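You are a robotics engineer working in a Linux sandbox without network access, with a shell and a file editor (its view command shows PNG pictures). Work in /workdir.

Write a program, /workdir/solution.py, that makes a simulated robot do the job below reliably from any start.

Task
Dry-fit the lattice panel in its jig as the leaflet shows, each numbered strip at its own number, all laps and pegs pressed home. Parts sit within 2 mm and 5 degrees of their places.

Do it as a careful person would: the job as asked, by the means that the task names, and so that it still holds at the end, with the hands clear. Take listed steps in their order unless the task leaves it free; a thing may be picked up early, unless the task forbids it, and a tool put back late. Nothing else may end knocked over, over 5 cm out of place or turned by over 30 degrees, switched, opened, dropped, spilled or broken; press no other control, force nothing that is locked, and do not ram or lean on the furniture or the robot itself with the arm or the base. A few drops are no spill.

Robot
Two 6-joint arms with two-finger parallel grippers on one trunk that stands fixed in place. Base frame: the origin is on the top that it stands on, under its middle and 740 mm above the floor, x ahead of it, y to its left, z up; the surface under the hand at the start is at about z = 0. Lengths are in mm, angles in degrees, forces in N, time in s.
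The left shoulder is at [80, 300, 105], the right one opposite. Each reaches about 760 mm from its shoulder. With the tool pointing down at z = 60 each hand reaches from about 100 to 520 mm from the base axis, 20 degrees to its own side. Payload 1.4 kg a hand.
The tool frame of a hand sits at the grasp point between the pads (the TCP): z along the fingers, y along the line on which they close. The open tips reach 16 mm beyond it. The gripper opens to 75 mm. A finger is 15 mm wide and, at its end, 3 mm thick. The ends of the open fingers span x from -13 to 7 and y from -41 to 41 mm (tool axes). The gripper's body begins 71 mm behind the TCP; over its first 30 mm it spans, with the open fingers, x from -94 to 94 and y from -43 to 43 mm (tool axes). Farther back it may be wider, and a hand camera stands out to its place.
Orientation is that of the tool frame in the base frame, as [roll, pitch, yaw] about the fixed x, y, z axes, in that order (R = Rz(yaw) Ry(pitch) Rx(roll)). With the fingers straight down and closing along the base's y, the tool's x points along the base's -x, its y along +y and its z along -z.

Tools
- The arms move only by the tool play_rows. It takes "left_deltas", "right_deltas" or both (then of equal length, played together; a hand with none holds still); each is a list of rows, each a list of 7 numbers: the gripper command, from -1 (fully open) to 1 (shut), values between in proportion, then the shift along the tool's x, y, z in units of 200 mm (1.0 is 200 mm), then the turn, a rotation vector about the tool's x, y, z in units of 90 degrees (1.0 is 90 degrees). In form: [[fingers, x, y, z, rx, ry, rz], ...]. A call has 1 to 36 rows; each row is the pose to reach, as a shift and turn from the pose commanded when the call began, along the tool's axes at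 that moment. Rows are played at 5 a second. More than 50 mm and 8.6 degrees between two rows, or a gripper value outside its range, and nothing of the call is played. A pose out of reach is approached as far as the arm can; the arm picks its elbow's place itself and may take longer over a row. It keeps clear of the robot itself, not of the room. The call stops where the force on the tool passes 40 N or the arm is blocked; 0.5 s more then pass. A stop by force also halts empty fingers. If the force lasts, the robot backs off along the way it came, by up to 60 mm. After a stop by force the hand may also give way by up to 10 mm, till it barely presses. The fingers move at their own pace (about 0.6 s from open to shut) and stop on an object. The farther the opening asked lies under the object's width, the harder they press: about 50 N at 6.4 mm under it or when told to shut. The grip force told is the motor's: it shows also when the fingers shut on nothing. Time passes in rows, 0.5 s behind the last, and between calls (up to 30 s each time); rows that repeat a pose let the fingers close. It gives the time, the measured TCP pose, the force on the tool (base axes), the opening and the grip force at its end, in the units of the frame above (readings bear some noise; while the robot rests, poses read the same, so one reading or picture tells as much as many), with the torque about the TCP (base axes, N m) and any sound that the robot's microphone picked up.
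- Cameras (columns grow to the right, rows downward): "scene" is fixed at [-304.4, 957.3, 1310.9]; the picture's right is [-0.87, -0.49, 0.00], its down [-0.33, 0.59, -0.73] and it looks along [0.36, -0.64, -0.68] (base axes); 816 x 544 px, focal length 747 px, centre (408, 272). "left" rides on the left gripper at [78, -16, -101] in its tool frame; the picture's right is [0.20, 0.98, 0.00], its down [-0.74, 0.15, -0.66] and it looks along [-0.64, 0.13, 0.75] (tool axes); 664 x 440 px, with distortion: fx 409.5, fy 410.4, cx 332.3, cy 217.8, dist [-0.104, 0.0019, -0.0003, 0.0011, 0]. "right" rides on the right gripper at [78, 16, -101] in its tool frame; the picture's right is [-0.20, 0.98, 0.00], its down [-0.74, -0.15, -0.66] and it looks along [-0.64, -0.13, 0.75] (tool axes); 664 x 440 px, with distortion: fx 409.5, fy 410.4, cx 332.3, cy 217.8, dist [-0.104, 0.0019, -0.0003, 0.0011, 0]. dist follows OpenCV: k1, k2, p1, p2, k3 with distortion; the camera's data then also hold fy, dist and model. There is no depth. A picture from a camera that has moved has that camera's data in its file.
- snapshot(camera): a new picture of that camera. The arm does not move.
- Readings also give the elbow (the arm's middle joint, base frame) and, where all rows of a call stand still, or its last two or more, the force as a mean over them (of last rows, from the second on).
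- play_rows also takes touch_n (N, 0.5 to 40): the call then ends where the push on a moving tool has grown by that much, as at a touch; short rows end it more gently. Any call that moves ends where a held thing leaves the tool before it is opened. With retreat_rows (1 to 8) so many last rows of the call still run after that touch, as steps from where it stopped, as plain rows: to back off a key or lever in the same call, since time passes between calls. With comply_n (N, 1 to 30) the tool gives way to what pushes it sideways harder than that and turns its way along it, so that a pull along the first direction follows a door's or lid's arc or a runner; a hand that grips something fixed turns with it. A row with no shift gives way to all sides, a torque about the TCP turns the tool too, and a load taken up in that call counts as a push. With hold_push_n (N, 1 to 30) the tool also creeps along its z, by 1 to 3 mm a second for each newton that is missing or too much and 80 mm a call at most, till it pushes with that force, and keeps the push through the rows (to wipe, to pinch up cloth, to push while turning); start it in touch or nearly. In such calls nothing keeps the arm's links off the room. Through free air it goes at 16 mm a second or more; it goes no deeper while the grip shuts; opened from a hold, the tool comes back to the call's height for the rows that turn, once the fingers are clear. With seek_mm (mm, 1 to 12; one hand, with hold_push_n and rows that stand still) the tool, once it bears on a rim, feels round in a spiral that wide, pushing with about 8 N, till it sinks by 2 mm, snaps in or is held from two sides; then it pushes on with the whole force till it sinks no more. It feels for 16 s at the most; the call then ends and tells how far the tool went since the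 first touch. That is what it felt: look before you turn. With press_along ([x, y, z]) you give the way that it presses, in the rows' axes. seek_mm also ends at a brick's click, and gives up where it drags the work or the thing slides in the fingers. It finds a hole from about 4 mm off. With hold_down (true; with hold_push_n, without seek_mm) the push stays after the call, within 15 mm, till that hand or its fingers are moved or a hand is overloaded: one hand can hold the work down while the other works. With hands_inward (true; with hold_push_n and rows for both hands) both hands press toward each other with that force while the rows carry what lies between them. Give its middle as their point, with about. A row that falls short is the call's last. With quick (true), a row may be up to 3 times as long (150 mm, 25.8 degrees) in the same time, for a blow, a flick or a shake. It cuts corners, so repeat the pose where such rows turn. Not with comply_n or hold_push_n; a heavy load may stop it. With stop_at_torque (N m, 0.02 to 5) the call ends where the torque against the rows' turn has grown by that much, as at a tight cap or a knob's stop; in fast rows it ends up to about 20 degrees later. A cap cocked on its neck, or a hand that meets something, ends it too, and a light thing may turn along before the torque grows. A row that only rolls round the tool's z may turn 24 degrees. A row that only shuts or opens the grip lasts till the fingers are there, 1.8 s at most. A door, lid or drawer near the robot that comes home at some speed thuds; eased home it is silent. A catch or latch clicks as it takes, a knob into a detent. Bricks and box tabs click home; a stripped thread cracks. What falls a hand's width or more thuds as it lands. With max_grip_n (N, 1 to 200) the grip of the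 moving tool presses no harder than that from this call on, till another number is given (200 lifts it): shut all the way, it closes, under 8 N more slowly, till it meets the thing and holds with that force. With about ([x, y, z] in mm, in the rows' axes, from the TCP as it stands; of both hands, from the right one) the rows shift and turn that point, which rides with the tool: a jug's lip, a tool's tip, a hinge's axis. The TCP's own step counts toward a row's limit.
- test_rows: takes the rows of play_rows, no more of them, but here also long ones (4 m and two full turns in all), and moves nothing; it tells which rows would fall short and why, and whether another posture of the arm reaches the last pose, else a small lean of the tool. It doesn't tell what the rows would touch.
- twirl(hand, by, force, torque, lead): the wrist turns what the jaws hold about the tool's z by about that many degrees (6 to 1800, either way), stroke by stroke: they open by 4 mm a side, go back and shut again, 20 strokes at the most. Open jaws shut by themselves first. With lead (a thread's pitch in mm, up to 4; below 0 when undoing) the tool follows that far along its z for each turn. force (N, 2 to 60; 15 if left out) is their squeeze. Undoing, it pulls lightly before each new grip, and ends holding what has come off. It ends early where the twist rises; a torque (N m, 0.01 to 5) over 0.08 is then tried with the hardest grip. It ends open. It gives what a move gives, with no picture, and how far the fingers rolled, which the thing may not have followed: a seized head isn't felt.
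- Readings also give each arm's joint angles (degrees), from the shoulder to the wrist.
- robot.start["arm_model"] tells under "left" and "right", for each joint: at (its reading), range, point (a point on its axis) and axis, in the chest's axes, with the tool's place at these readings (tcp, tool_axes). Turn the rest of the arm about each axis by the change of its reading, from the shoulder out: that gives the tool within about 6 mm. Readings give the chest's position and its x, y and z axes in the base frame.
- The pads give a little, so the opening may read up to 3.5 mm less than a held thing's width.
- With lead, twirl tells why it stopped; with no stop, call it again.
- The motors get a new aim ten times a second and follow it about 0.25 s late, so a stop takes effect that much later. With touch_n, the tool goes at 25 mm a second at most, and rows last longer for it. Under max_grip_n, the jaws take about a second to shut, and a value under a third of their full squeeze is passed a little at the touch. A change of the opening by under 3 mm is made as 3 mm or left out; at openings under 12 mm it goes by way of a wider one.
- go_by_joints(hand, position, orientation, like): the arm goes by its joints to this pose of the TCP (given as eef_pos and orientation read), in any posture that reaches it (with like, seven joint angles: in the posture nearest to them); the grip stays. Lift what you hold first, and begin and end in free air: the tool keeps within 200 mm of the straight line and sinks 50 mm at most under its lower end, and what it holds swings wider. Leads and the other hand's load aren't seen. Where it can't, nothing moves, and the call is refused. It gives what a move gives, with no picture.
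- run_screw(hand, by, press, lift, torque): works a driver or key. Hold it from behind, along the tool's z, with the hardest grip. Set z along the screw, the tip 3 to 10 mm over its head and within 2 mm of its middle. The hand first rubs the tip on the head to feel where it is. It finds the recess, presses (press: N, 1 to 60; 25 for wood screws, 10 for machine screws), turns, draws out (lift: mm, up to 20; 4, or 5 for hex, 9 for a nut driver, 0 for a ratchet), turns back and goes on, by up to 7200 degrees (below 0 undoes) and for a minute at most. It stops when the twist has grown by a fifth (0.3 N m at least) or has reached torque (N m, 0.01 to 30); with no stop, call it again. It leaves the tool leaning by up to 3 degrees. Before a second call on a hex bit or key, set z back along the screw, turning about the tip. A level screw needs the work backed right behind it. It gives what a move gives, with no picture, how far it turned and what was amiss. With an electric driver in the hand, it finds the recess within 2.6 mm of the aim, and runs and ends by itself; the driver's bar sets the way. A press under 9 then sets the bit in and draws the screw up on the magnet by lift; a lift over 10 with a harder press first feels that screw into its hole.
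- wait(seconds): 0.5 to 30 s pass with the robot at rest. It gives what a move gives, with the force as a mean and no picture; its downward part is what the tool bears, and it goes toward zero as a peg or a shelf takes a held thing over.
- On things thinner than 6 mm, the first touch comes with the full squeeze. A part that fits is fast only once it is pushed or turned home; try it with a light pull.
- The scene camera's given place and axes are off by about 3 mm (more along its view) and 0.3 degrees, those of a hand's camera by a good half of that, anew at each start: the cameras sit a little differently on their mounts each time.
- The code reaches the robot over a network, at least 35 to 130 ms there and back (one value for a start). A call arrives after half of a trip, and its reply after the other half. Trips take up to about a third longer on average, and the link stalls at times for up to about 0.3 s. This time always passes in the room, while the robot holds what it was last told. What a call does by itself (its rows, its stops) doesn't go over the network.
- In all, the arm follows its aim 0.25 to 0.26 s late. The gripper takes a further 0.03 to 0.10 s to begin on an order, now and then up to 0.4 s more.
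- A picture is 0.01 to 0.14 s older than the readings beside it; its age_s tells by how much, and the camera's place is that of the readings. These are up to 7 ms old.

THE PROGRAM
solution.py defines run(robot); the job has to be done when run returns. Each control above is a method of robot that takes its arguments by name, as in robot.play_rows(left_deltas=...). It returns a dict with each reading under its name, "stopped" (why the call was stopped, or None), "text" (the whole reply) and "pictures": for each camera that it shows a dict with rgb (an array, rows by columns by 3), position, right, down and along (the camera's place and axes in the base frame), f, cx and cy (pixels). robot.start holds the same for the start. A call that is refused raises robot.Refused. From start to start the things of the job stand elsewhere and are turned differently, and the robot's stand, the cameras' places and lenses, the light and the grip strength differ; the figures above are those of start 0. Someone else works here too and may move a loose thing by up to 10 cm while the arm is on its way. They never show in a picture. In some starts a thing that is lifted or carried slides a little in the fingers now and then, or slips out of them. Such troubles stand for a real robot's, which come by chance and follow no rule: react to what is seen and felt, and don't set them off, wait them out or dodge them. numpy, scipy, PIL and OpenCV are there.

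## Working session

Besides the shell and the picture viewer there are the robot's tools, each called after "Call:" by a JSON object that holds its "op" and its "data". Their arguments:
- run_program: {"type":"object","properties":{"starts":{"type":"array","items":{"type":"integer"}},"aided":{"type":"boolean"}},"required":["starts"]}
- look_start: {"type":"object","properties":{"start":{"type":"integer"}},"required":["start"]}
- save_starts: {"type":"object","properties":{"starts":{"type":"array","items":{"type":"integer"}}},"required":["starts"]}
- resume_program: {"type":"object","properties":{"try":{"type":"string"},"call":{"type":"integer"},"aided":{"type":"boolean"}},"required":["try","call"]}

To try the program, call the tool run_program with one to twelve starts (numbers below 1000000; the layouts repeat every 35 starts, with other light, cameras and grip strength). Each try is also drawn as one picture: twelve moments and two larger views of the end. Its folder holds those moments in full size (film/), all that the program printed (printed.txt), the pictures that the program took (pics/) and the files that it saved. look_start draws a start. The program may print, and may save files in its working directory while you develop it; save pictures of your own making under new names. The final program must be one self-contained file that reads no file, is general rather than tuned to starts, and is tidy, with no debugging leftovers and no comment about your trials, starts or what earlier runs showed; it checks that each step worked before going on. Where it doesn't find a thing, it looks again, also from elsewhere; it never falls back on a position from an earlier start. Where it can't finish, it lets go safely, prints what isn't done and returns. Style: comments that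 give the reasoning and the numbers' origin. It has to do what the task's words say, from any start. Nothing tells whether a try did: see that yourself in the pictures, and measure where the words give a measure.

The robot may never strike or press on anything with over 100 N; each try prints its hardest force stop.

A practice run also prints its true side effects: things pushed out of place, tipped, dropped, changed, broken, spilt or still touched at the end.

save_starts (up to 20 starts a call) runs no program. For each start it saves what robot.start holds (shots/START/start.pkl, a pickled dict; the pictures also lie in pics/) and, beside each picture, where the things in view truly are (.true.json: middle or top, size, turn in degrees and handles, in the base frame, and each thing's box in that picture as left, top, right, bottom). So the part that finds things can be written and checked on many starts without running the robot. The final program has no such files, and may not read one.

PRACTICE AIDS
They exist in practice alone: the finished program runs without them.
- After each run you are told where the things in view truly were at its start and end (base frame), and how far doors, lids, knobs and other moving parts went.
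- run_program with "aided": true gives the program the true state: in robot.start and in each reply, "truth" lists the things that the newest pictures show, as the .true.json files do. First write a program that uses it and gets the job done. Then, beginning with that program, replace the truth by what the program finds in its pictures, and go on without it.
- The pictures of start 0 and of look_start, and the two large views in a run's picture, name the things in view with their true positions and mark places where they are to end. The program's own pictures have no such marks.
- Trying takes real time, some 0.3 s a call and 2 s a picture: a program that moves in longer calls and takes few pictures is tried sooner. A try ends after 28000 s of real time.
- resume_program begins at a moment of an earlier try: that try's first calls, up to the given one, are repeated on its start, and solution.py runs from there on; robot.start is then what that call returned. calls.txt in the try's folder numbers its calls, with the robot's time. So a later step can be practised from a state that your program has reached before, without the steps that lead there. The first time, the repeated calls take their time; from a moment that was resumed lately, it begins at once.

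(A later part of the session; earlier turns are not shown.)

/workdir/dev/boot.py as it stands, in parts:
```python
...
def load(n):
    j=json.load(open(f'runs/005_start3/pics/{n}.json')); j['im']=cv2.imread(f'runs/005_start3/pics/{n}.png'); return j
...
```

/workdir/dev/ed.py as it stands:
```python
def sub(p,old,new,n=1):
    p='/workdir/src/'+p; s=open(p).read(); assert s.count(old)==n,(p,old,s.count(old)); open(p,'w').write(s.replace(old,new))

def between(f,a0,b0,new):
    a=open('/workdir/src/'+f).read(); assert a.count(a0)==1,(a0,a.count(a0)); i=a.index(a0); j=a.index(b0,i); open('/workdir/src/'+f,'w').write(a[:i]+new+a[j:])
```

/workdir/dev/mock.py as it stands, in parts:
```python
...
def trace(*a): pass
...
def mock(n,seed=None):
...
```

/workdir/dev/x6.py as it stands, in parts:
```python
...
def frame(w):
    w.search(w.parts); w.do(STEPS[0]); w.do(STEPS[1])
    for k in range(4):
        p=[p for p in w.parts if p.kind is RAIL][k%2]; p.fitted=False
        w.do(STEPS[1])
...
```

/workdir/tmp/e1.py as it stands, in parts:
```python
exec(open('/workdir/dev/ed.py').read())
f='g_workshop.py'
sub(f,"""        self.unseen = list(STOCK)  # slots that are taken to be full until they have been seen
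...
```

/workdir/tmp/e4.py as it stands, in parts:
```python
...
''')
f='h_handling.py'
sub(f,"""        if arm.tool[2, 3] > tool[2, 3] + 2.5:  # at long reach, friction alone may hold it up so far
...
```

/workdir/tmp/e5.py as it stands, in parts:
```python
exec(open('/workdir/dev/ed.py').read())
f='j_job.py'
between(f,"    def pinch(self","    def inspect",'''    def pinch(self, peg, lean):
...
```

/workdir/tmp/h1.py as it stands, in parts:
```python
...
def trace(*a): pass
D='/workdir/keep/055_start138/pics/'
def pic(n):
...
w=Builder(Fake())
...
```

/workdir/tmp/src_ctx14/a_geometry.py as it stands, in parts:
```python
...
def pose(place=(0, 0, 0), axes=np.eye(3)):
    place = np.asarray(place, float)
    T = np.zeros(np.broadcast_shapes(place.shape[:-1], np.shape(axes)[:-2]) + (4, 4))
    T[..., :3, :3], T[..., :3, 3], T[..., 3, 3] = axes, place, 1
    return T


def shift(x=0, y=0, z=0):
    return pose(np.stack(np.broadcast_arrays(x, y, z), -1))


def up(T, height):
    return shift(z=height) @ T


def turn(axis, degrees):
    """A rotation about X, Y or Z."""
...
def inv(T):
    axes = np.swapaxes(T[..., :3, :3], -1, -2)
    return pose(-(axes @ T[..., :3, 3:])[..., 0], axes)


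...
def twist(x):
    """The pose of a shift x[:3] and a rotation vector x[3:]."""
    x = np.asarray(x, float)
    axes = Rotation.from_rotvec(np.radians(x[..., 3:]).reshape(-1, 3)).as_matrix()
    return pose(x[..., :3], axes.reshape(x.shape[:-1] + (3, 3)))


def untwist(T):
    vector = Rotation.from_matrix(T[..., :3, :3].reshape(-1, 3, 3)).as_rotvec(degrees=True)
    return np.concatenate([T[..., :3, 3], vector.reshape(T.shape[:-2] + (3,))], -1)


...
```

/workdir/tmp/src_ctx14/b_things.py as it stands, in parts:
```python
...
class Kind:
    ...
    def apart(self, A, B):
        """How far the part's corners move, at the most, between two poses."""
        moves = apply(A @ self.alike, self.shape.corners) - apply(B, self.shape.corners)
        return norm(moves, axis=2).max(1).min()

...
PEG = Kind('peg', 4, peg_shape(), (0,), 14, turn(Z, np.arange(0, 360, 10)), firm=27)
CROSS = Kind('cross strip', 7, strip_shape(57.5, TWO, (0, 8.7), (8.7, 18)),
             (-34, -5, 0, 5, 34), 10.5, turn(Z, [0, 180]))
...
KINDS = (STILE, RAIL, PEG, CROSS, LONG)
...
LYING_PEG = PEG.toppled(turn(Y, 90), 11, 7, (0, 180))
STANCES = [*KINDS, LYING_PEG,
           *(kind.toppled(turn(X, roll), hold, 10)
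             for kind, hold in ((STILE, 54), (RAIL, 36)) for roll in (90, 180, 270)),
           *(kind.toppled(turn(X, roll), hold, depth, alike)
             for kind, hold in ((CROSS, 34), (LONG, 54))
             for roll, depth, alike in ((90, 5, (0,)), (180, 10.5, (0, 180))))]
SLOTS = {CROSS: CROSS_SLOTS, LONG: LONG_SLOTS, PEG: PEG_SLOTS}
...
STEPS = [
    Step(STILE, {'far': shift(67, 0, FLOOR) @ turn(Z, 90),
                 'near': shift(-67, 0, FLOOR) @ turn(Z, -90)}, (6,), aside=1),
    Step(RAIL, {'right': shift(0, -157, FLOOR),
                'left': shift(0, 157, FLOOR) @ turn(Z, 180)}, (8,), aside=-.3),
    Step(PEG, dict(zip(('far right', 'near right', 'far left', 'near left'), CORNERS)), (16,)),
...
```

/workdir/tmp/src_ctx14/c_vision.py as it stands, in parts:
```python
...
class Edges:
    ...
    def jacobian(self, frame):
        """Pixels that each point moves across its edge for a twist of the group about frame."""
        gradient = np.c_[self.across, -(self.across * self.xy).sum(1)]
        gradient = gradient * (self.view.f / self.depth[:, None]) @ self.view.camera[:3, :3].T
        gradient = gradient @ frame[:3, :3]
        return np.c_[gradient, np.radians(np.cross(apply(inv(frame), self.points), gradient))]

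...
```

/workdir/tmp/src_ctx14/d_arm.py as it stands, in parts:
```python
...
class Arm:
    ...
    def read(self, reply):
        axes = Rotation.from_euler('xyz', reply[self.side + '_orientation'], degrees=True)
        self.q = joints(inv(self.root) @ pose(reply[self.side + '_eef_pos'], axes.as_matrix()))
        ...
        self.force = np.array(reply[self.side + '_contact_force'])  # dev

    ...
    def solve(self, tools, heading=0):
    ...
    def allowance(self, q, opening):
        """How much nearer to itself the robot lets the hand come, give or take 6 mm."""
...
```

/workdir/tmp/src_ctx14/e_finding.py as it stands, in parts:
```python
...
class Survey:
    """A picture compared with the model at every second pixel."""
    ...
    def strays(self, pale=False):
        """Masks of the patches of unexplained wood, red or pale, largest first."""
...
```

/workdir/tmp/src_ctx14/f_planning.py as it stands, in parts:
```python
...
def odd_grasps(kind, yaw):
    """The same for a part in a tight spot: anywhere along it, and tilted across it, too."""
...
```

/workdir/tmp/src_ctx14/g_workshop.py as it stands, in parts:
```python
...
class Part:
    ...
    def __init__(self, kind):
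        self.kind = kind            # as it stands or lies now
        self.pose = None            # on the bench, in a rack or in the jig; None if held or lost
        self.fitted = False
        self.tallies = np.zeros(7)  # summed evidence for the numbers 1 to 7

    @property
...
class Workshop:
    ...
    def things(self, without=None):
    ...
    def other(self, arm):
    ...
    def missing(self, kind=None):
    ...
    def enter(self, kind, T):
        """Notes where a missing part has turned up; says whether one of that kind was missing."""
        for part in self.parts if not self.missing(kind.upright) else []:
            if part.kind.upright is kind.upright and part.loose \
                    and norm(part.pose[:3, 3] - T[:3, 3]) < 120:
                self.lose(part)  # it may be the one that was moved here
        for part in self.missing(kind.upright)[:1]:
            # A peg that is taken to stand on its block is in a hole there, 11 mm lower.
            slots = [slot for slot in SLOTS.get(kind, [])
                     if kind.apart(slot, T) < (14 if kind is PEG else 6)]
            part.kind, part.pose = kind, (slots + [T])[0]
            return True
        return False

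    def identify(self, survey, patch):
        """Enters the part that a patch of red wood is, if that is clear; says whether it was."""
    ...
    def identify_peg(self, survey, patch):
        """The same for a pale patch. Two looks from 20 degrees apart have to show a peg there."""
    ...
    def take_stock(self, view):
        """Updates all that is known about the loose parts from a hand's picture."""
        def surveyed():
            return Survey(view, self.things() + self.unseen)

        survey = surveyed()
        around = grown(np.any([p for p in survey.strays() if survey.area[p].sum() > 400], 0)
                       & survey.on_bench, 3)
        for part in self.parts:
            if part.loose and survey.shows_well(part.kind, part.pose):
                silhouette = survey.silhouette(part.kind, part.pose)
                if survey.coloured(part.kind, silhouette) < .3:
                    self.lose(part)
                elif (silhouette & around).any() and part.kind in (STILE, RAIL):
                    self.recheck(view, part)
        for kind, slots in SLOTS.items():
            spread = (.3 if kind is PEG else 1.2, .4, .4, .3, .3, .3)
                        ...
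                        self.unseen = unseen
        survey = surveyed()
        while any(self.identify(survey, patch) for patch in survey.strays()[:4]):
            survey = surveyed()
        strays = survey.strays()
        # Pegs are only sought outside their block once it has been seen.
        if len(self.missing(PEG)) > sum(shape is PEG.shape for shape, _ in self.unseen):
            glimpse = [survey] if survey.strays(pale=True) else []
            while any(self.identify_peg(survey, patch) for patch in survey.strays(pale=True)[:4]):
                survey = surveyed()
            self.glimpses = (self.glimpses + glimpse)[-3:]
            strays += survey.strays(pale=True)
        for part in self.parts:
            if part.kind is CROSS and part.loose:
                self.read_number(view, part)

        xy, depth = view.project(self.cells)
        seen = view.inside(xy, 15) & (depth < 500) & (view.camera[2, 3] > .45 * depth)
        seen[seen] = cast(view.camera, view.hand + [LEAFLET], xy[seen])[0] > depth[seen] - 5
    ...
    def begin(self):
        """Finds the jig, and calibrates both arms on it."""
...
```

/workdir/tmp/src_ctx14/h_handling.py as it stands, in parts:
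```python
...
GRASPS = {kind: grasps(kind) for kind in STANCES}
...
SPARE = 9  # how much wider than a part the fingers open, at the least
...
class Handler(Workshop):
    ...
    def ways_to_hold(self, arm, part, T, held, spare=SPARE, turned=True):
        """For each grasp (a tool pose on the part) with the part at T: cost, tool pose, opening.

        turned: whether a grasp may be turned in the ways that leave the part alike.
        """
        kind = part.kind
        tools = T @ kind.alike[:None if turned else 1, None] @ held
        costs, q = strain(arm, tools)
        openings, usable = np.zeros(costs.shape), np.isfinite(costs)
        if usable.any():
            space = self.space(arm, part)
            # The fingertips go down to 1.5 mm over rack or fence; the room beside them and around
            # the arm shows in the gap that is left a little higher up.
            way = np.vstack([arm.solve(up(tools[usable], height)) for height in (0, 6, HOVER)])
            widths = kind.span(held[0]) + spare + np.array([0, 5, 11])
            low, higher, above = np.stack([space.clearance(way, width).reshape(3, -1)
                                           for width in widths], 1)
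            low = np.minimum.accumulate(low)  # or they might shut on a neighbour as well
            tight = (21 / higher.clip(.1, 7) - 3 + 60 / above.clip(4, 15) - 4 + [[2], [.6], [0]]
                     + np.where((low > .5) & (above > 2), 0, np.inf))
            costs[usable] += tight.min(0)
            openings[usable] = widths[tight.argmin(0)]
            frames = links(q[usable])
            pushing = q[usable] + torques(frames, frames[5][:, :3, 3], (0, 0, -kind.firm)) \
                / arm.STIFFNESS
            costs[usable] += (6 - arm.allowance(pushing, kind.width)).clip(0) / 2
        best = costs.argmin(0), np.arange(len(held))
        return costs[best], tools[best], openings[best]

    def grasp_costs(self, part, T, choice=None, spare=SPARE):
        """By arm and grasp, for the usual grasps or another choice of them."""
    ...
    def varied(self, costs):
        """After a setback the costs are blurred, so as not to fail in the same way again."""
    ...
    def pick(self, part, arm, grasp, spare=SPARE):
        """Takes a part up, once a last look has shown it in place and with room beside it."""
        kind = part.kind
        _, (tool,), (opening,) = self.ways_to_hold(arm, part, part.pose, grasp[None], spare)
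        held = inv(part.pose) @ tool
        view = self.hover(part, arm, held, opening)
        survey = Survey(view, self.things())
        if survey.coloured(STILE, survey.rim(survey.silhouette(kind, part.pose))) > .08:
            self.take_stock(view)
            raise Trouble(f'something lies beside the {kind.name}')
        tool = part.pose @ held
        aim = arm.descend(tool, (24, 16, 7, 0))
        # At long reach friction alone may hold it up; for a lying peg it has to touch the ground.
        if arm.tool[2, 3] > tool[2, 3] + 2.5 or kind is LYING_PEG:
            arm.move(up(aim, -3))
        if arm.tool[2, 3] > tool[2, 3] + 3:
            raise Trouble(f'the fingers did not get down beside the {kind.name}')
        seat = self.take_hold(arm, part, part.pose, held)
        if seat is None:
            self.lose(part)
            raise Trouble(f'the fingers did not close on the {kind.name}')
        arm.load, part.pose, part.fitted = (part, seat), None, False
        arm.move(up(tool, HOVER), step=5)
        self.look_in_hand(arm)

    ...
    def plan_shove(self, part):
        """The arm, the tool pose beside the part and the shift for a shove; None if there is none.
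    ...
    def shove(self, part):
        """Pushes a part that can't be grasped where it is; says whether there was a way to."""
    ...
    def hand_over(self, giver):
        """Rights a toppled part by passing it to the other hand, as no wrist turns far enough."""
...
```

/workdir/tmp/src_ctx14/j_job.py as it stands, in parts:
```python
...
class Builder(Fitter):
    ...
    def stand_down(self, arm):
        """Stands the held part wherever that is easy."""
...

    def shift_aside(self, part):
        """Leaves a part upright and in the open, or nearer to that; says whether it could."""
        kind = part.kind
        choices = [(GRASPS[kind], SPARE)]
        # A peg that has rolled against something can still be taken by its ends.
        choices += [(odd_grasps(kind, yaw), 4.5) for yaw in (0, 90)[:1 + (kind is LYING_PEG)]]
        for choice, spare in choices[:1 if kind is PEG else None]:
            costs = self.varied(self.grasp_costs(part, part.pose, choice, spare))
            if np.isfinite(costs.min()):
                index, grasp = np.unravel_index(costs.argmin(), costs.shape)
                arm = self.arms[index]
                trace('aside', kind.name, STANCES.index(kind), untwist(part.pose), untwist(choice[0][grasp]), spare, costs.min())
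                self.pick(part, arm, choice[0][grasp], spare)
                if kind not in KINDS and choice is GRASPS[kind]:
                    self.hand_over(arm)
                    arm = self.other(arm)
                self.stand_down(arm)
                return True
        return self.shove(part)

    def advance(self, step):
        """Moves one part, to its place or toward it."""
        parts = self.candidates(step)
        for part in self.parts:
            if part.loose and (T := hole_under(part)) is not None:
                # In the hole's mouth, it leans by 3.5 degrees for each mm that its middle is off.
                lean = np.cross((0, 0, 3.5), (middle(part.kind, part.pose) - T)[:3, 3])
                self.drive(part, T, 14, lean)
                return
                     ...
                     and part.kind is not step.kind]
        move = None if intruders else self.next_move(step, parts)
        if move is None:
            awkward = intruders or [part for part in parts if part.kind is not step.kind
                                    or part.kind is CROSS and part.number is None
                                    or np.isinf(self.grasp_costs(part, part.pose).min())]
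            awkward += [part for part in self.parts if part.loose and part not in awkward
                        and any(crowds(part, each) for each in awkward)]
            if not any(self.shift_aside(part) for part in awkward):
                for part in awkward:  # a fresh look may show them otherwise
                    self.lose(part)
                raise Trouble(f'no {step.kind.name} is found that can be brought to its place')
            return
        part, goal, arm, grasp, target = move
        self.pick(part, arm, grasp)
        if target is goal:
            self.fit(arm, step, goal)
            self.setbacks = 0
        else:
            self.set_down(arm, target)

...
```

View /workdir/tmp/a.png

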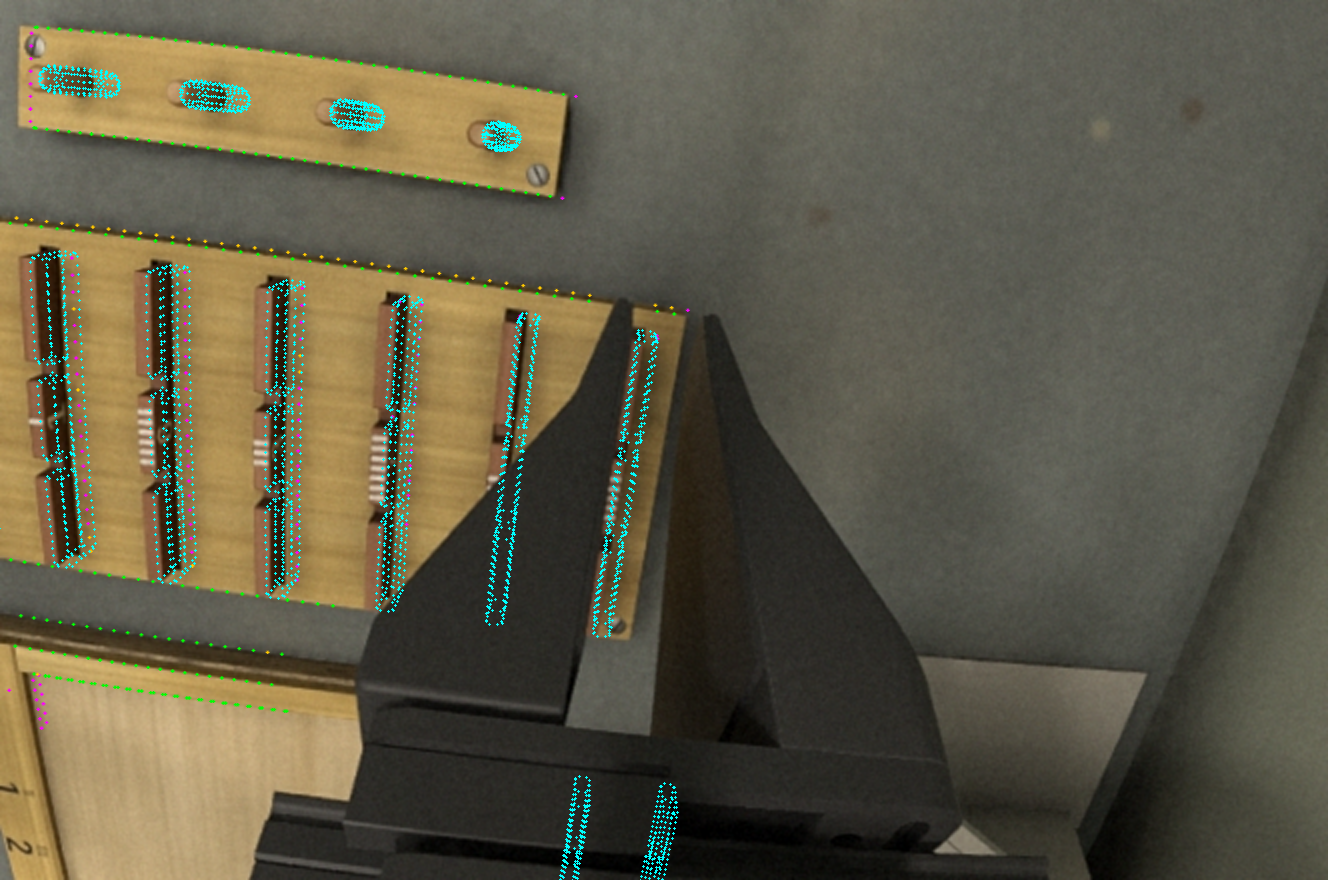

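```bash
cd /workdir && cat > tmp/h2.py <<'E'
src=open('/workdir/tmp/h1.py').read().split('try: w.begin()')[0]
exec(src)
import scipy.linalg as sl
_Fit=Fit
class Fit(_Fit):
    def __init__(s,view,group,others,frame,prior):
        super().__init__(view,group,others,frame,prior)
        if len(group)>=4 and s.count:
            J=s.edges.jacobian(frame@twist(s.x)); A=J.T@J; B=(J.T*s.weights)@J
            print('   fit',s.x,round(s.share,2),s.count,'prior',np.sqrt(prior.diagonal()),'dirshare',sl.eigh(B,A)[0], 'spread',np.percentile(np.sqrt(np.einsum('ni,ij,nj->n', J, prior, J)),[50,80,95]))
try: w.begin()
except Done: pass
E
timeout 100 python3 tmp/h2.py 0 | grep -v enter; sed -i "s#D='/workdir/keep/055_start138/pics/'#D='/workdir/keep/%s_start138/pics/'%(sys.argv[2:]+['055'])[0]#" tmp/h1.py;  timeout 100 python3 tmp/h2.py 0 054
```

```text
   fit [ 2.4   1.74  2.09 -0.08 -0.07 -0.22] 0.43 830 prior [5.  5.  2.  0.2 0.2 1.5] dirshare [0.22 0.31 0.5  0.53 0.61 0.68] spread [2.77 3.44 5.48]
picture 007_scene
   fit [ 2.53 -3.32  1.88  0.03 -0.06 -0.18] 0.4 852 prior [5.  5.  2.  0.2 0.2 1.5] dirshare [0.06 0.15 0.37 0.57 0.62 0.73] spread [2.78 3.44 5.43]
picture 008_scene
picture 012_left
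   fit [-0.    6.66 -1.66  1.86 -2.44  1.2 ] 0.79 445 prior [13.92 11.92 12.12  3.    3.54  2.94] dirshare [0.4  0.71 0.81 0.87 0.89 0.9 ] spread [29.73 34.05 38.14]
picture 017_left
   fit [ 0.62  0.22  1.68  0.47 -0.76 -0.41] 0.83 549 prior [3.38 3.77 1.97 0.92 0.49 0.45] dirshare [0.45 0.73 0.78 0.82 0.89 0.92] spread [6.59 7.05 7.36]
picture 021_left
   fit [-0.25 -0.06 -0.12 -0.1  -0.16 -0.21] 0.64 484 prior [3.42 2.44 1.99 0.49 0.58 0.44] dirshare [0.18 0.35 0.64 0.73 0.84 0.87] spread [5.48 6.32 6.93]
picture 024_left
   fit [3.96 0.57 1.57 0.14 0.11 0.18] 0.68 359 prior [2.65 4.25 3.73 0.52 0.74 0.42] dirshare [0.22 0.33 0.46 0.85 0.89 0.9 ] spread [5.33 7.38 8.9 ]
   fit [ 2.4   1.74  2.09 -0.08 -0.07 -0.22] 0.43 830 prior [5.  5.  2.  0.2 0.2 1.5] dirshare [0.22 0.31 0.5  0.53 0.61 0.68] spread [2.77 3.44 5.48]
picture 007_scene
   fit [ 2.53 -3.32  1.86  0.04 -0.06 -0.18] 0.4 852 prior [5.  5.  2.  0.2 0.2 1.5] dirshare [0.06 0.15 0.37 0.56 0.62 0.73] spread [2.78 3.44 5.43]
picture 008_scene
picture 012_left
   fit [-0.01  6.69 -1.67  1.85 -2.41  1.16] 0.79 441 prior [13.92 11.93 12.12  3.    3.54  2.94] dirshare [0.4  0.71 0.83 0.87 0.89 0.9 ] spread [29.71 33.97 38.12]
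picture 017_left
   fit [ 0.83  0.38  1.59  0.5  -0.78 -0.41] 0.84 546 prior [3.37 3.76 1.98 0.92 0.49 0.45] dirshare [0.47 0.74 0.76 0.82 0.89 0.94] spread [6.61 7.07 7.35]
picture 021_left
   fit [-0.46 -0.24 -0.44 -0.1  -0.14 -0.24] 0.63 485 prior [3.43 2.43 1.98 0.49 0.57 0.44] dirshare [0.17 0.34 0.62 0.73 0.84 0.87] spread [5.42 6.26 6.88]
picture 024_left
   fit [-1.25 -0.79  1.09  0.05  0.29  0.2 ] 0.62 341 prior [2.64 4.28 3.74 0.52 0.75 0.42] dirshare [0.27 0.49 0.78 0.86 0.87 0.91] spread [5.45 7.54 9.11]
```

```bash
cd /workdir && python3 - <<'E'
exec(open('/workdir/dev/ed.py').read())
sub('g_workshop.py','''        """Notes where a missing part has turned up; says whether one of that kind was missing."""
''','''        """Notes where a missing part has turned up; says whether that was news."""
        # A peg that is taken to stand on its block is in a hole there, 11 mm lower.
        T = next((slot for slot in SLOTS.get(kind, [])
                  if kind.apart(slot, T) < (14 if kind is PEG else 6)), T)
        if any(part.kind is kind and part.pose is not None and kind.apart(part.pose, T) < 5
               for part in self.parts):
            return False
''')
sub('g_workshop.py','''            # A peg that is taken to stand on its block is in a hole there, 11 mm lower.
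            slots = [slot for slot in SLOTS.get(kind, [])
                     if kind.apart(slot, T) < (14 if kind is PEG else 6)]
            part.kind, part.pose = kind, (slots + [T])[0]
''','''            part.kind, part.pose = kind, T
''')
sub('g_workshop.py','''            return Survey(view, self.things() + self.unseen)

''','''            return Survey(view, self.things() + self.unseen)

        def explained(survey, identify, pale):
            """Enters one part after another; gives the survey of what is left."""
            for _ in self.parts:
                if not any(identify(survey, patch) for patch in survey.strays(pale)[:4]):
                    break
                survey = surveyed()
            return survey

''')
sub('g_workshop.py','''        survey = surveyed()
        while any(self.identify(survey, patch) for patch in survey.strays()[:4]):
            survey = surveyed()
''','''        survey = explained(surveyed(), self.identify, pale=False)
''')
sub('g_workshop.py','''            while any(self.identify_peg(survey, patch) for patch in survey.strays(pale=True)[:4]):
                survey = surveyed()
''','''            survey = explained(survey, self.identify_peg, pale=True)
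''')
E
timeout 100 python3 tmp/h1.py 0 | tail -8; grep -h 'out of reach' runs/0[34]*/log.txt | cut -c1-420 | head -8
cat > tmp/h3.py <<'E'
exec(open('/workdir/dev/mock.py').read().split('def play_out')[0])
w=mock(33)
for st in STEPS[:3]:
    for p,T in zip([p for p in w.parts if p.kind is st.kind],st.places.values()): p.pose=T; p.fitted=True
part=min([p for p in w.parts if p.kind is CROSS],key=lambda p:p.pose[0,3]); print(untwist(inv(w.base)@part.pose))
arm=w.arms[0]; held,c=GRASPS[CROSS]
costs,tools,op=w.ways_to_hold(arm,part,part.pose,held)
for k in np.argsort(costs+c/2)[:14]:
    q=arm.solve(up(tools[k],np.array([32,16,7,0])))
    print(round(costs[k]+c[k]/2,1),untwist(inv(w.base)@tools[k])[:3],op[k],q[-1].round(0),arm.allowance(q,op[k]))
print(np.isfinite(w.grasp_costs(part,part.pose)).sum(1))
ch=odd_grasps(CROSS,0); costs,tools,op=w.ways_to_hold(arm,part,part.pose,ch[0],4.5)
for k in np.argsort(costs+ch[1]/2)[:8]:
    q=arm.solve(up(tools[k],np.array([32,16,7,0])))
    print(round(costs[k]+ch[1][k]/2,1),untwist(inv(w.base)@tools[k])[:3],op[k],q[-1].round(0),arm.allowance(q,op[k]))
print(np.isfinite(w.grasp_costs(part,part.pose,ch,4.5)).sum(1)); s=w.plan_shove(part); print(s and (s[0].side,untwist(s[1]),s[2]))
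E
timeout 200 python3 tmp/h3.py; for n in 680 690 700 710 720 731 741 751 761 771 781; do python3 -c "
import json;p=json.load(open('/workdir/keep/054_start138/pics/${n}_left.json'));print(p['position'],p['along'])"; done
```

```text
picture 021_left
picture 024_left
  enter cross strip [333.98 406.83  19.73  -0.16  -5.18  88.4 ] True
  enter cross strip [250.21 404.11  13.68   0.06  -0.29  89.68] True
  enter cross strip [250.21 404.11  13.68   0.06  -0.29  89.68] False
stop [3]
anchored True 4 [-307.18 -112.63   -1.5    -0.03    0.06    0.18] [125.21 405.46 293.12 160.42  12.27   7.76]
0.5749704290328206 374
  ! 314 ["right hand out of reach, approached as far as the arm can: row 3 (row 3: the arm would meet the robot's body; short by 12.0 mm and 2.0 degrees)"]
  ! 829 ["right hand out of reach, approached as far as the arm can: row 3 (row 3: the arm would meet the robot's body; short by 13.0 mm and 3.0 degrees)"]
  ! 1173 ["left hand out of reach, approached as far as the arm can: row 8 (row 8: the arm would meet the robot's body; short by 4.0 mm and 1.0 degrees)"]
  ! 186 ["left hand out of reach, approached as far as the arm can: row 2 (row 2: the arm would meet the robot's body; short by 6.0 mm and 0.0 degrees)"]
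  ! 194 ["left hand out of reach, approached as far as the arm can: row 2 (row 2: the arm would meet the robot's body; short by 6.0 mm and 0.0 degrees)"]
  ! 203 ["left hand out of reach, approached as far as the arm can: row 2 (row 2: the arm would meet the robot's body; short by 4.0 mm and 0.0 degrees)"]
  ! 211 ["left hand out of reach, approached as far as the arm can: row 2 (row 2: the arm would meet the robot's body; short by 3.0 mm and 0.0 degrees)"]
  ! 251 ["right hand out of reach, approached as far as the arm can: row 3 (row 3: the arm would meet the robot's body; short by 6.0 mm and 1.0 degrees)"]
[135. 340.   0.   0.   0.  95.]
1.8 [131.9  375.47  24.3 ] 20.0 [ 66. -17. 145.  61.  -5.  29.] [19.17 11.97  8.36  6.28]
1.9 [132.06 373.62  23.5 ] 20.0 [ 60. -28. 149.  59.  -0.  35.] [11.35  9.91  8.98  7.26]
2.3 [131.75 377.18  24.59] 20.0 [ 70.  -6. 141.  63.  -8.  24.] [17.03 11.33  7.22  5.48]
3.5 [131.62 378.6   24.36] 20.0 [ 73.   5. 136.  67. -11.  19.] [14.81  9.46  6.3   5.27]
5.0 [131.86 375.91  29.3 ] 26.0 [ 66. -18. 144.  62.  -5.  29.] [18.42 11.08  8.3   4.97]
5.5 [132.06 373.62  28.5 ] 20.0 [ 60. -29. 148.  61.  -0.  35.] [11.83 10.92  9.35  8.94]
5.7 [131.67 378.09  29.59] 26.0 [ 70.  -6. 140.  65.  -8.  23.] [17.04  9.92  7.01  3.69]
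7.0 [131.5  380.04  29.36] 20.0 [ 73.   5. 136.  68. -11.  19.] [17.58 11.47  8.05  6.36]
9.4 [134.02 351.15  29.36] 15.0 [ 70.  -1. 142.  67. -12.  22.] [13.24  8.38  5.5   3.95]
9.5 [134.27 348.29  24.59] 15.0 [ 66. -12. 146.  64. -10.  28.] [6.57 8.34 5.74 2.68]
10.6 [134.19 349.2   29.59] 15.0 [ 66. -13. 145.  66. -10.  28.] [7.45 8.06 8.77 4.91]
19.8 [134.63 344.22  29.59] 15.0 [ 65. -14. 146.  66. -10.  28.] [3.84 4.48 5.08 4.24]
inf [137.55 310.86  24.36] 15.0 [ 63.  -9. 150.  66. -15.  28.] [-10.95 -11.87 -10.87  -8.97]
inf [137.42 312.3   29.36] 15.0 [ 63.  -9. 149.  67. -15.  28.] [-10.52 -10.7  -10.64  -9.45]
[12  0]
2.5 [132.58 376.61  24.73] 21.5 [ 69.  -2. 139.  65.  -7.  26.] [17.34 12.08  8.63  6.91]
2.7 [131.61 382.85  24.67] 21.5 [ 67. -12. 142.  62.  -5.  27.] [18.39 12.28  9.15  6.54]
2.7 [133.36 366.55  25.52] 21.5 [ 62. -17. 145.  62.  -4.  33.] [14.2  13.36  9.94  7.57]
2.9 [132.05 382.77  24.55] 21.5 [ 63. -17. 144.  61.  -2.  32.] [19.77 14.06 11.57  8.6 ]
2.9 [134.62 378.52  23.66] 21.5 [ 54. -14. 143.  62.   5.  42.] [22.48 19.68 17.53 15.98]
3.0 [131.19 379.03  25.08] 21.5 [ 70. -12. 143.  62.  -7.  24.] [17.11 10.42  6.59  4.09]
3.0 [130.74 381.67  24.9 ] 21.5 [ 68. -20. 146.  60.  -5.  27.] [17.81 10.76  7.28  4.17]
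3.1 [133.72 376.13  24.95] 21.5 [ 60. -13. 143.  63.  -0.  35.] [21.49 15.88 13.95 11.55]
[165   0]
None
[146.1, 300.5, 158.1] [-0.1459, 0.6557, -0.7407]
[147.2, 300.5, 158.6] [-0.1487, 0.6468, -0.748]
[146.1, 300.1, 158.2] [-0.1475, 0.6513, -0.7444]
[146.4, 300.0, 158.4] [-0.1465, 0.6525, -0.7435]
[146.1, 299.7, 157.2] [-0.148, 0.6528, -0.7429]
[143.5, 319.2, 169.9] [-0.142, 0.5124, -0.847]
[145.7, 299.2, 157.8] [-0.141, 0.6505, -0.7463]
[146.2, 299.1, 157.8] [-0.1492, 0.6474, -0.7474]
[146.5, 299.6, 158.6] [-0.1492, 0.6464, -0.7483]
[146.4, 299.4, 157.6] [-0.1459, 0.6541, -0.7422]
[143.3, 319.9, 169.6] [-0.1391, 0.5107, -0.8484]
```

```bash
cd /workdir && python3 - <<'E'
exec(open('/workdir/dev/ed.py').read())
sub('g_workshop.py','''        self.tallies = np.zeros(7)  # summed evidence for the numbers 1 to 7
''','''        self.misses = 0             # failed attempts to take it from where it is
        self.tallies = np.zeros(7)  # summed evidence for the numbers 1 to 7
''')
sub('h_handling.py','''            costs[usable] += (6 - arm.allowance(pushing, kind.width)).clip(0) / 2
''','''            wanted = 6 + 6 * min(part.misses, 3)  # the robot may have balked at the last grasp
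            costs[usable] += (wanted - arm.allowance(pushing, kind.width)).clip(0) / 2
''')
sub('h_handling.py','''        kind = part.kind
        _, (tool,), (opening,) = self.ways_to_hold(arm, part, part.pose, grasp[None], spare)
        held = inv(part.pose) @ tool
''','''        kind = part.kind
        _, (tool,), (opening,) = self.ways_to_hold(arm, part, part.pose, grasp[None], spare)
        held = inv(part.pose) @ tool
        part.misses += 1  # until it is in the fingers
''')
sub('h_handling.py','''        arm.load, part.pose, part.fitted = (part, seat), None, False
''','''        arm.load, part.pose, part.fitted, part.misses = (part, seat), None, False, 0
''')
between('j_job.py','''    def shift_aside(self, part):''','''    def advance(self, step):''','''    def shift_aside(self, part, usual=True):
        """Stands a part upright in the open, by the usual grasps or others; says if it could."""
        kind = part.kind
        choices = [(GRASPS[kind], SPARE)] if usual else []
        # A peg that has rolled against something can still be taken by its ends.
        yaws = {PEG: (), LYING_PEG: (0, 90)}.get(kind, (0,))
        for choice, spare in choices + [(odd_grasps(kind, yaw), 4.5) for yaw in yaws]:
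            costs = self.varied(self.grasp_costs(part, part.pose, choice, spare))
            if np.isfinite(costs.min()):
                index, grasp = np.unravel_index(costs.argmin(), costs.shape)
                arm = self.arms[index]
                trace('aside', kind.name, STANCES.index(kind), untwist(part.pose), untwist(choice[0][grasp]), spare, costs.min())
                self.pick(part, arm, choice[0][grasp], spare)
                if kind not in KINDS and choice is GRASPS[kind]:
                    self.hand_over(arm)
                    arm = self.other(arm)
                self.stand_down(arm)
                return True
        return False

''')
sub('j_job.py','''            if not any(self.shift_aside(part) for part in awkward):
''','''            if not any(self.shift_aside(part) or self.shove(part) for part in awkward):
''')
sub('j_job.py','''        part, goal, arm, grasp, target = move
        self.pick''','''        part, goal, arm, grasp, target = move
        # Where a part is hard to get at, the usual and the odd grasps get two tries each in turn.
        if part.misses % 4 > 1 and self.shift_aside(part, usual=False):
            return
        self.pick''')
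E
cat dev/ed.py; sed -n '/def shift_aside/,/def free_hands/p' src/j_job.py
cat > tmp/h4.py <<'E'
exec(open('/workdir/dev/mock.py').read().split('def play_out')[0])
w=mock(33)
for st in STEPS[:3]:
    for p,T in zip([p for p in w.parts if p.kind is st.kind],st.places.values()): p.pose=T; p.fitted=True
part=min([p for p in w.parts if p.kind is CROSS],key=lambda p:p.pose[0,3]); part.pose=shift(-3)@part.pose
arm=w.arms[0]
for m in (2,2,2,3,3,3,6,7):
    part.misses=w.setbacks=m
    ch=odd_grasps(CROSS,0); c=w.varied(w.grasp_costs(part,part.pose,ch,4.5)); i,k=np.unravel_index(c.argmin(),c.shape)
    _,(t,),(o,)=w.ways_to_hold(arm,part,part.pose,ch[0][k][None],4.5)
    print(m,round(c.min(),1),o,ch[0][k][:3,2],arm.allowance(arm.solve(up(t,np.array([32,16,7,0]))),o))
E
timeout 200 python3 tmp/h4.py
```

```text
def sub(p,old,new,n=1):
    p='/workdir/src/'+p; s=open(p).read(); assert s.count(old)==n,(p,old,s.count(old)); open(p,'w').write(s.replace(old,new))

def between(f,a0,b0,new):
    a=open('/workdir/src/'+f).read(); assert a.count(a0)==1,(a0,a.count(a0)); i=a.index(a0); j=a.index(b0,i); open('/workdir/src/'+f,'w').write(a[:i]+new+a[j:])
    def shift_aside(self, part, usual=True):
        """Stands a part upright in the open, by the usual grasps or others; says if it could."""
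        kind = part.kind
        choices = [(GRASPS[kind], SPARE)] if usual else []
        # A peg that has rolled against something can still be taken by its ends.
        yaws = {PEG: (), LYING_PEG: (0, 90)}.get(kind, (0,))
        for choice, spare in choices + [(odd_grasps(kind, yaw), 4.5) for yaw in yaws]:
            costs = self.varied(self.grasp_costs(part, part.pose, choice, spare))
            if np.isfinite(costs.min()):
                index, grasp = np.unravel_index(costs.argmin(), costs.shape)
                arm = self.arms[index]
                trace('aside', kind.name, STANCES.index(kind), untwist(part.pose), untwist(choice[0][grasp]), spare, costs.min())
                self.pick(part, arm, choice[0][grasp], spare)
                if kind not in KINDS and choice is GRASPS[kind]:
                    self.hand_over(arm)
                    arm = self.other(arm)
                self.stand_down(arm)
                return True
        return False

    def advance(self, step):
        """Moves one part, to its place or toward it."""
        parts = self.candidates(step)
        for part in self.parts:
            if part.loose and (T := hole_under(part)) is not None:
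                # In the hole's mouth, it leans by 3.5 degrees for each mm that its middle is off.
                lean = np.cross((0, 0, 3.5), (middle(part.kind, part.pose) - T)[:3, 3])
                self.drive(part, T, 14, lean)
                return
        intruders = [part for part in self.parts if part.loose and in_jig(part)
                     and part.kind is not step.kind]
        move = None if intruders else self.next_move(step, parts)
        if move is None:
            awkward = intruders or [part for part in parts if part.kind is not step.kind
                                    or part.kind is CROSS and part.number is None
                                    or np.isinf(self.grasp_costs(part, part.pose).min())]
            awkward += [part for part in self.parts if part.loose and part not in awkward
                        and any(crowds(part, each) for each in awkward)]
            if not any(self.shift_aside(part) or self.shove(part) for part in awkward):
                for part in awkward:  # a fresh look may show them otherwise
                    self.lose(part)
                raise Trouble(f'no {step.kind.name} is found that can be brought to its place')
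            return
        part, goal, arm, grasp, target = move
        # Where a part is hard to get at, the usual and the odd grasps get two tries each in turn.
        if part.misses % 4 > 1 and self.shift_aside(part, usual=False):
            return
        self.pick(part, arm, grasp)
        if target is goal:
            self.fit(arm, step, goal)
            self.setbacks = 0
        else:
            self.set_down(arm, target)

    def free_hands(self):
2 5.4 21.5 [-0.44  0.2  -0.88] [17.18 10.36  8.53  8.51]
2 4.3 21.5 [-0.42  0.1  -0.9 ] [15.73 10.74  8.62  6.81]
2 2.9 21.5 [-0.12  0.13 -0.98] [14.46 14.31 12.07  9.65]
3 6.4 21.5 [-0.13  0.15 -0.98] [18.96 15.68 13.18 11.69]
3 4.9 15.5 [-0.57  0.03 -0.82] [14.72 10.08  7.71  6.3 ]
3 5.6 15.5 [-0.57 -0.01 -0.82] [14.44  9.53  6.01  4.39]
6 6.1 21.5 [-0.35  0.16 -0.92] [18.28 14.45 12.64 10.93]
7 3.7 21.5 [-0.15  0.2  -0.97] [11.92 12.55 14.02 12.22]
```

```bash
cd /workdir && python3 - <<'E'
exec(open('/workdir/dev/ed.py').read())
sub('h_handling.py','''            wanted = 6 + 6 * min(part.misses, 3)  # the robot may have balked at the last grasp
            costs[usable] += (wanted - arm.allowance(pushing, kind.width)).clip(0) / 2
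''','''            costs[usable] += (6 - arm.allowance(pushing, kind.width)).clip(0) / 2
            # The robot may have balked at coming so near itself, so each miss asks for more room.
            costs[usable] += (20 - arm.allowance(q[usable], widths[1])).clip(0) * part.misses / 2
''')
E
timeout 200 python3 tmp/h4.py; dev/final.sh; python3 dev/lint.py solution.py; grep -n 'while ' solution.py
```

```text
2 6.9 21.5 [-0.09  0.35 -0.93] [18.36 20.24 21.3  21.41]
2 7.2 21.5 [-0.12  0.38 -0.92] [20.83 22.03 22.04 22.05]
2 6.4 21.5 [-0.07  0.28 -0.96] [20.36 19.86 18.72 18.33]
3 9.2 21.5 [-0.1   0.37 -0.92] [19.98 20.   20.02 20.03]
3 7.1 21.5 [ 0.2   0.37 -0.91] [21.02 20.4  21.23 20.75]
3 7.4 21.5 [ 0.17  0.3  -0.94] [20.34 20.36 20.37 20.37]
6 10.6 21.5 [-0.04  0.41 -0.91] [21.87 21.89 21.91 21.92]
7 5.8 21.5 [-0.09  0.3  -0.95] [16.67 17.83 19.11 18.1 ]
2775 solution.py
unused top ['run']
unread attrs set()
no docstring: ['add'] []
3:The joints of the kit have under a millimetre of play, while the arms' readings are off by
970:        The tool meanwhile stays as planned, or goes on to a target nearby.
2362:        """Pushes the held part down at T while it is rubbed to and fro, in all directions in turn.
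2426:            while (height := arm.offset(T)[Z]) > passed:
```

Call:
{"op": "run_program", "data": {"starts": [138,103]}}

```text
start 138: the program ran to its end; ended at 1577 s after 839 calls; force stops 0; side effects: none; picture: runs/056_start138/film.png
truly, at the start (base frame, mm): frame stile middle [244.0, -125.0, 8.0], turned 173.0 degrees; frame rail middle [345.0, -339.0, 8.0], turned -3.0 degrees; frame stile middle [303.0, -202.0, 8.0], turned 2.0 degrees; frame rail middle [415.0, -283.0, 8.0], turned -1.0 degrees; numbered cross strip middle [135.0, 340.0, 9.0], turned 95.0 degrees; numbered cross strip middle [253.0, 405.0, 16.0], turned -90.0 degrees; numbered cross strip middle [294.0, 405.0, 16.0], turned -90.0 degrees; numbered cross strip middle [335.0, 405.0, 16.0], turned -90.0 degrees; numbered cross strip middle [376.0, 405.0, 16.0], turned -90.0 degrees; numbered cross strip middle [417.0, 405.0, 16.0], turned -90.0 degrees; numbered cross strip middle [458.0, 405.0, 16.0], turned -90.0 degrees; long notched strip middle [461.0, 115.0, 16.0], turned -90.0 degrees; long notched strip middle [499.0, 115.0, 16.0], turned -90.0 degrees; corner peg middle [267.0, 520.0, 23.0], turned -90.0 degrees; corner peg middle [312.0, 520.0, 23.0], turned -90.0 degrees; corner peg middle [357.0, 520.0, 23.0], turned -90.0 degrees
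truly, at the end (base frame, mm): frame stile middle [377.0, 115.0, 20.0], turned 90.0 degrees; frame stile middle [243.0, 115.0, 20.0], turned -90.0 degrees; frame rail middle [310.0, 272.0, 20.0], turned 180.0 degrees; numbered cross strip middle [310.0, 115.0, 21.0], turned 0.0 degrees; numbered cross strip middle [310.0, 223.0, 21.0], turned 180.0 degrees; numbered cross strip middle [310.0, 43.0, 21.0], turned 180.0 degrees; numbered cross strip middle [310.0, 151.0, 21.0], turned 180.0 degrees; numbered cross strip middle [310.0, 187.0, 21.0], turned 180.0 degrees; numbered cross strip middle [310.0, 79.0, 21.0], turned 180.0 degrees; long notched strip middle [327.0, 116.0, 21.0], turned -90.0 degrees; long notched strip middle [292.0, 115.0, 21.0], turned -90.0 degrees; corner peg middle [376.0, 272.0, 30.0], turned -129.0 degrees; corner peg middle [242.0, 272.0, 30.0], turned -110.0 degrees
Trying again, as the rail has caught on a stile.
Setback: the left arm fell short of its aim.
Setback: the left arm fell short of its aim.
The panel is fitted.

start 103: the program ran to its end; ended at 1529 s after 804 calls; force stops 0; side effects: none; picture: runs/056_start103/film.png
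truly, at the start (base frame, mm): frame stile middle [244.0, -125.0, 8.0], turned 173.0 degrees; frame rail middle [345.0, -339.0, 8.0], turned -3.0 degrees; frame stile middle [303.0, -202.0, 8.0], turned 2.0 degrees; frame rail middle [415.0, -283.0, 8.0], turned -1.0 degrees; numbered cross strip middle [135.0, 340.0, 9.0], turned 95.0 degrees; numbered cross strip middle [253.0, 405.0, 16.0], turned -90.0 degrees; numbered cross strip middle [294.0, 405.0, 16.0], turned -90.0 degrees; numbered cross strip middle [335.0, 405.0, 16.0], turned -90.0 degrees; numbered cross strip middle [376.0, 405.0, 16.0], turned -90.0 degrees; numbered cross strip middle [417.0, 405.0, 16.0], turned -90.0 degrees; numbered cross strip middle [458.0, 405.0, 16.0], turned -90.0 degrees; long notched strip middle [461.0, 115.0, 16.0], turned -90.0 degrees; long notched strip middle [499.0, 115.0, 16.0], turned -90.0 degrees; corner peg middle [267.0, 520.0, 23.0], turned -90.0 degrees; corner peg middle [312.0, 520.0, 23.0], turned -90.0 degrees; corner peg middle [357.0, 520.0, 23.0], turned -90.0 degrees
truly, at the end (base frame, mm): frame stile middle [377.0, 115.0, 20.0], turned 90.0 degrees; frame rail middle [310.0, -42.0, 20.0], turned 0.0 degrees; frame stile middle [243.0, 115.0, 20.0], turned -90.0 degrees; frame rail middle [310.0, 272.0, 20.0], turned 180.0 degrees; numbered cross strip middle [310.0, 116.0, 21.0], turned 0.0 degrees; numbered cross strip middle [310.0, 224.0, 21.0], turned 180.0 degrees; numbered cross strip middle [310.0, 44.0, 21.0], turned 180.0 degrees; numbered cross strip middle [310.0, 152.0, 21.0], turned 180.0 degrees; numbered cross strip middle [310.0, 8.0, 21.0], turned 180.0 degrees; numbered cross strip middle [310.0, 188.0, 21.0], turned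 180.0 degrees; numbered cross strip middle [310.0, 80.0, 21.0], turned 180.0 degrees; long notched strip middle [328.0, 115.0, 21.0], turned -90.0 degrees; long notched strip middle [291.0, 116.0, 21.0], turned -90.0 degrees; corner peg middle [377.0, -42.0, 30.0], turned 169.0 degrees; corner peg middle [243.0, -42.0, 30.0], turned 170.0 degrees; corner peg middle [376.0, 272.0, 30.0], turned -140.0 degrees
Setback: the left arm fell short of its aim.
Setback: the left arm fell short of its aim.
The panel is fitted.
```

```bash
cd /workdir && cp solution.py tmp/final_v5.py && rm -rf tmp/src_ctx14 && cp -r src tmp/src_ctx14
```

```text
(no output)
```

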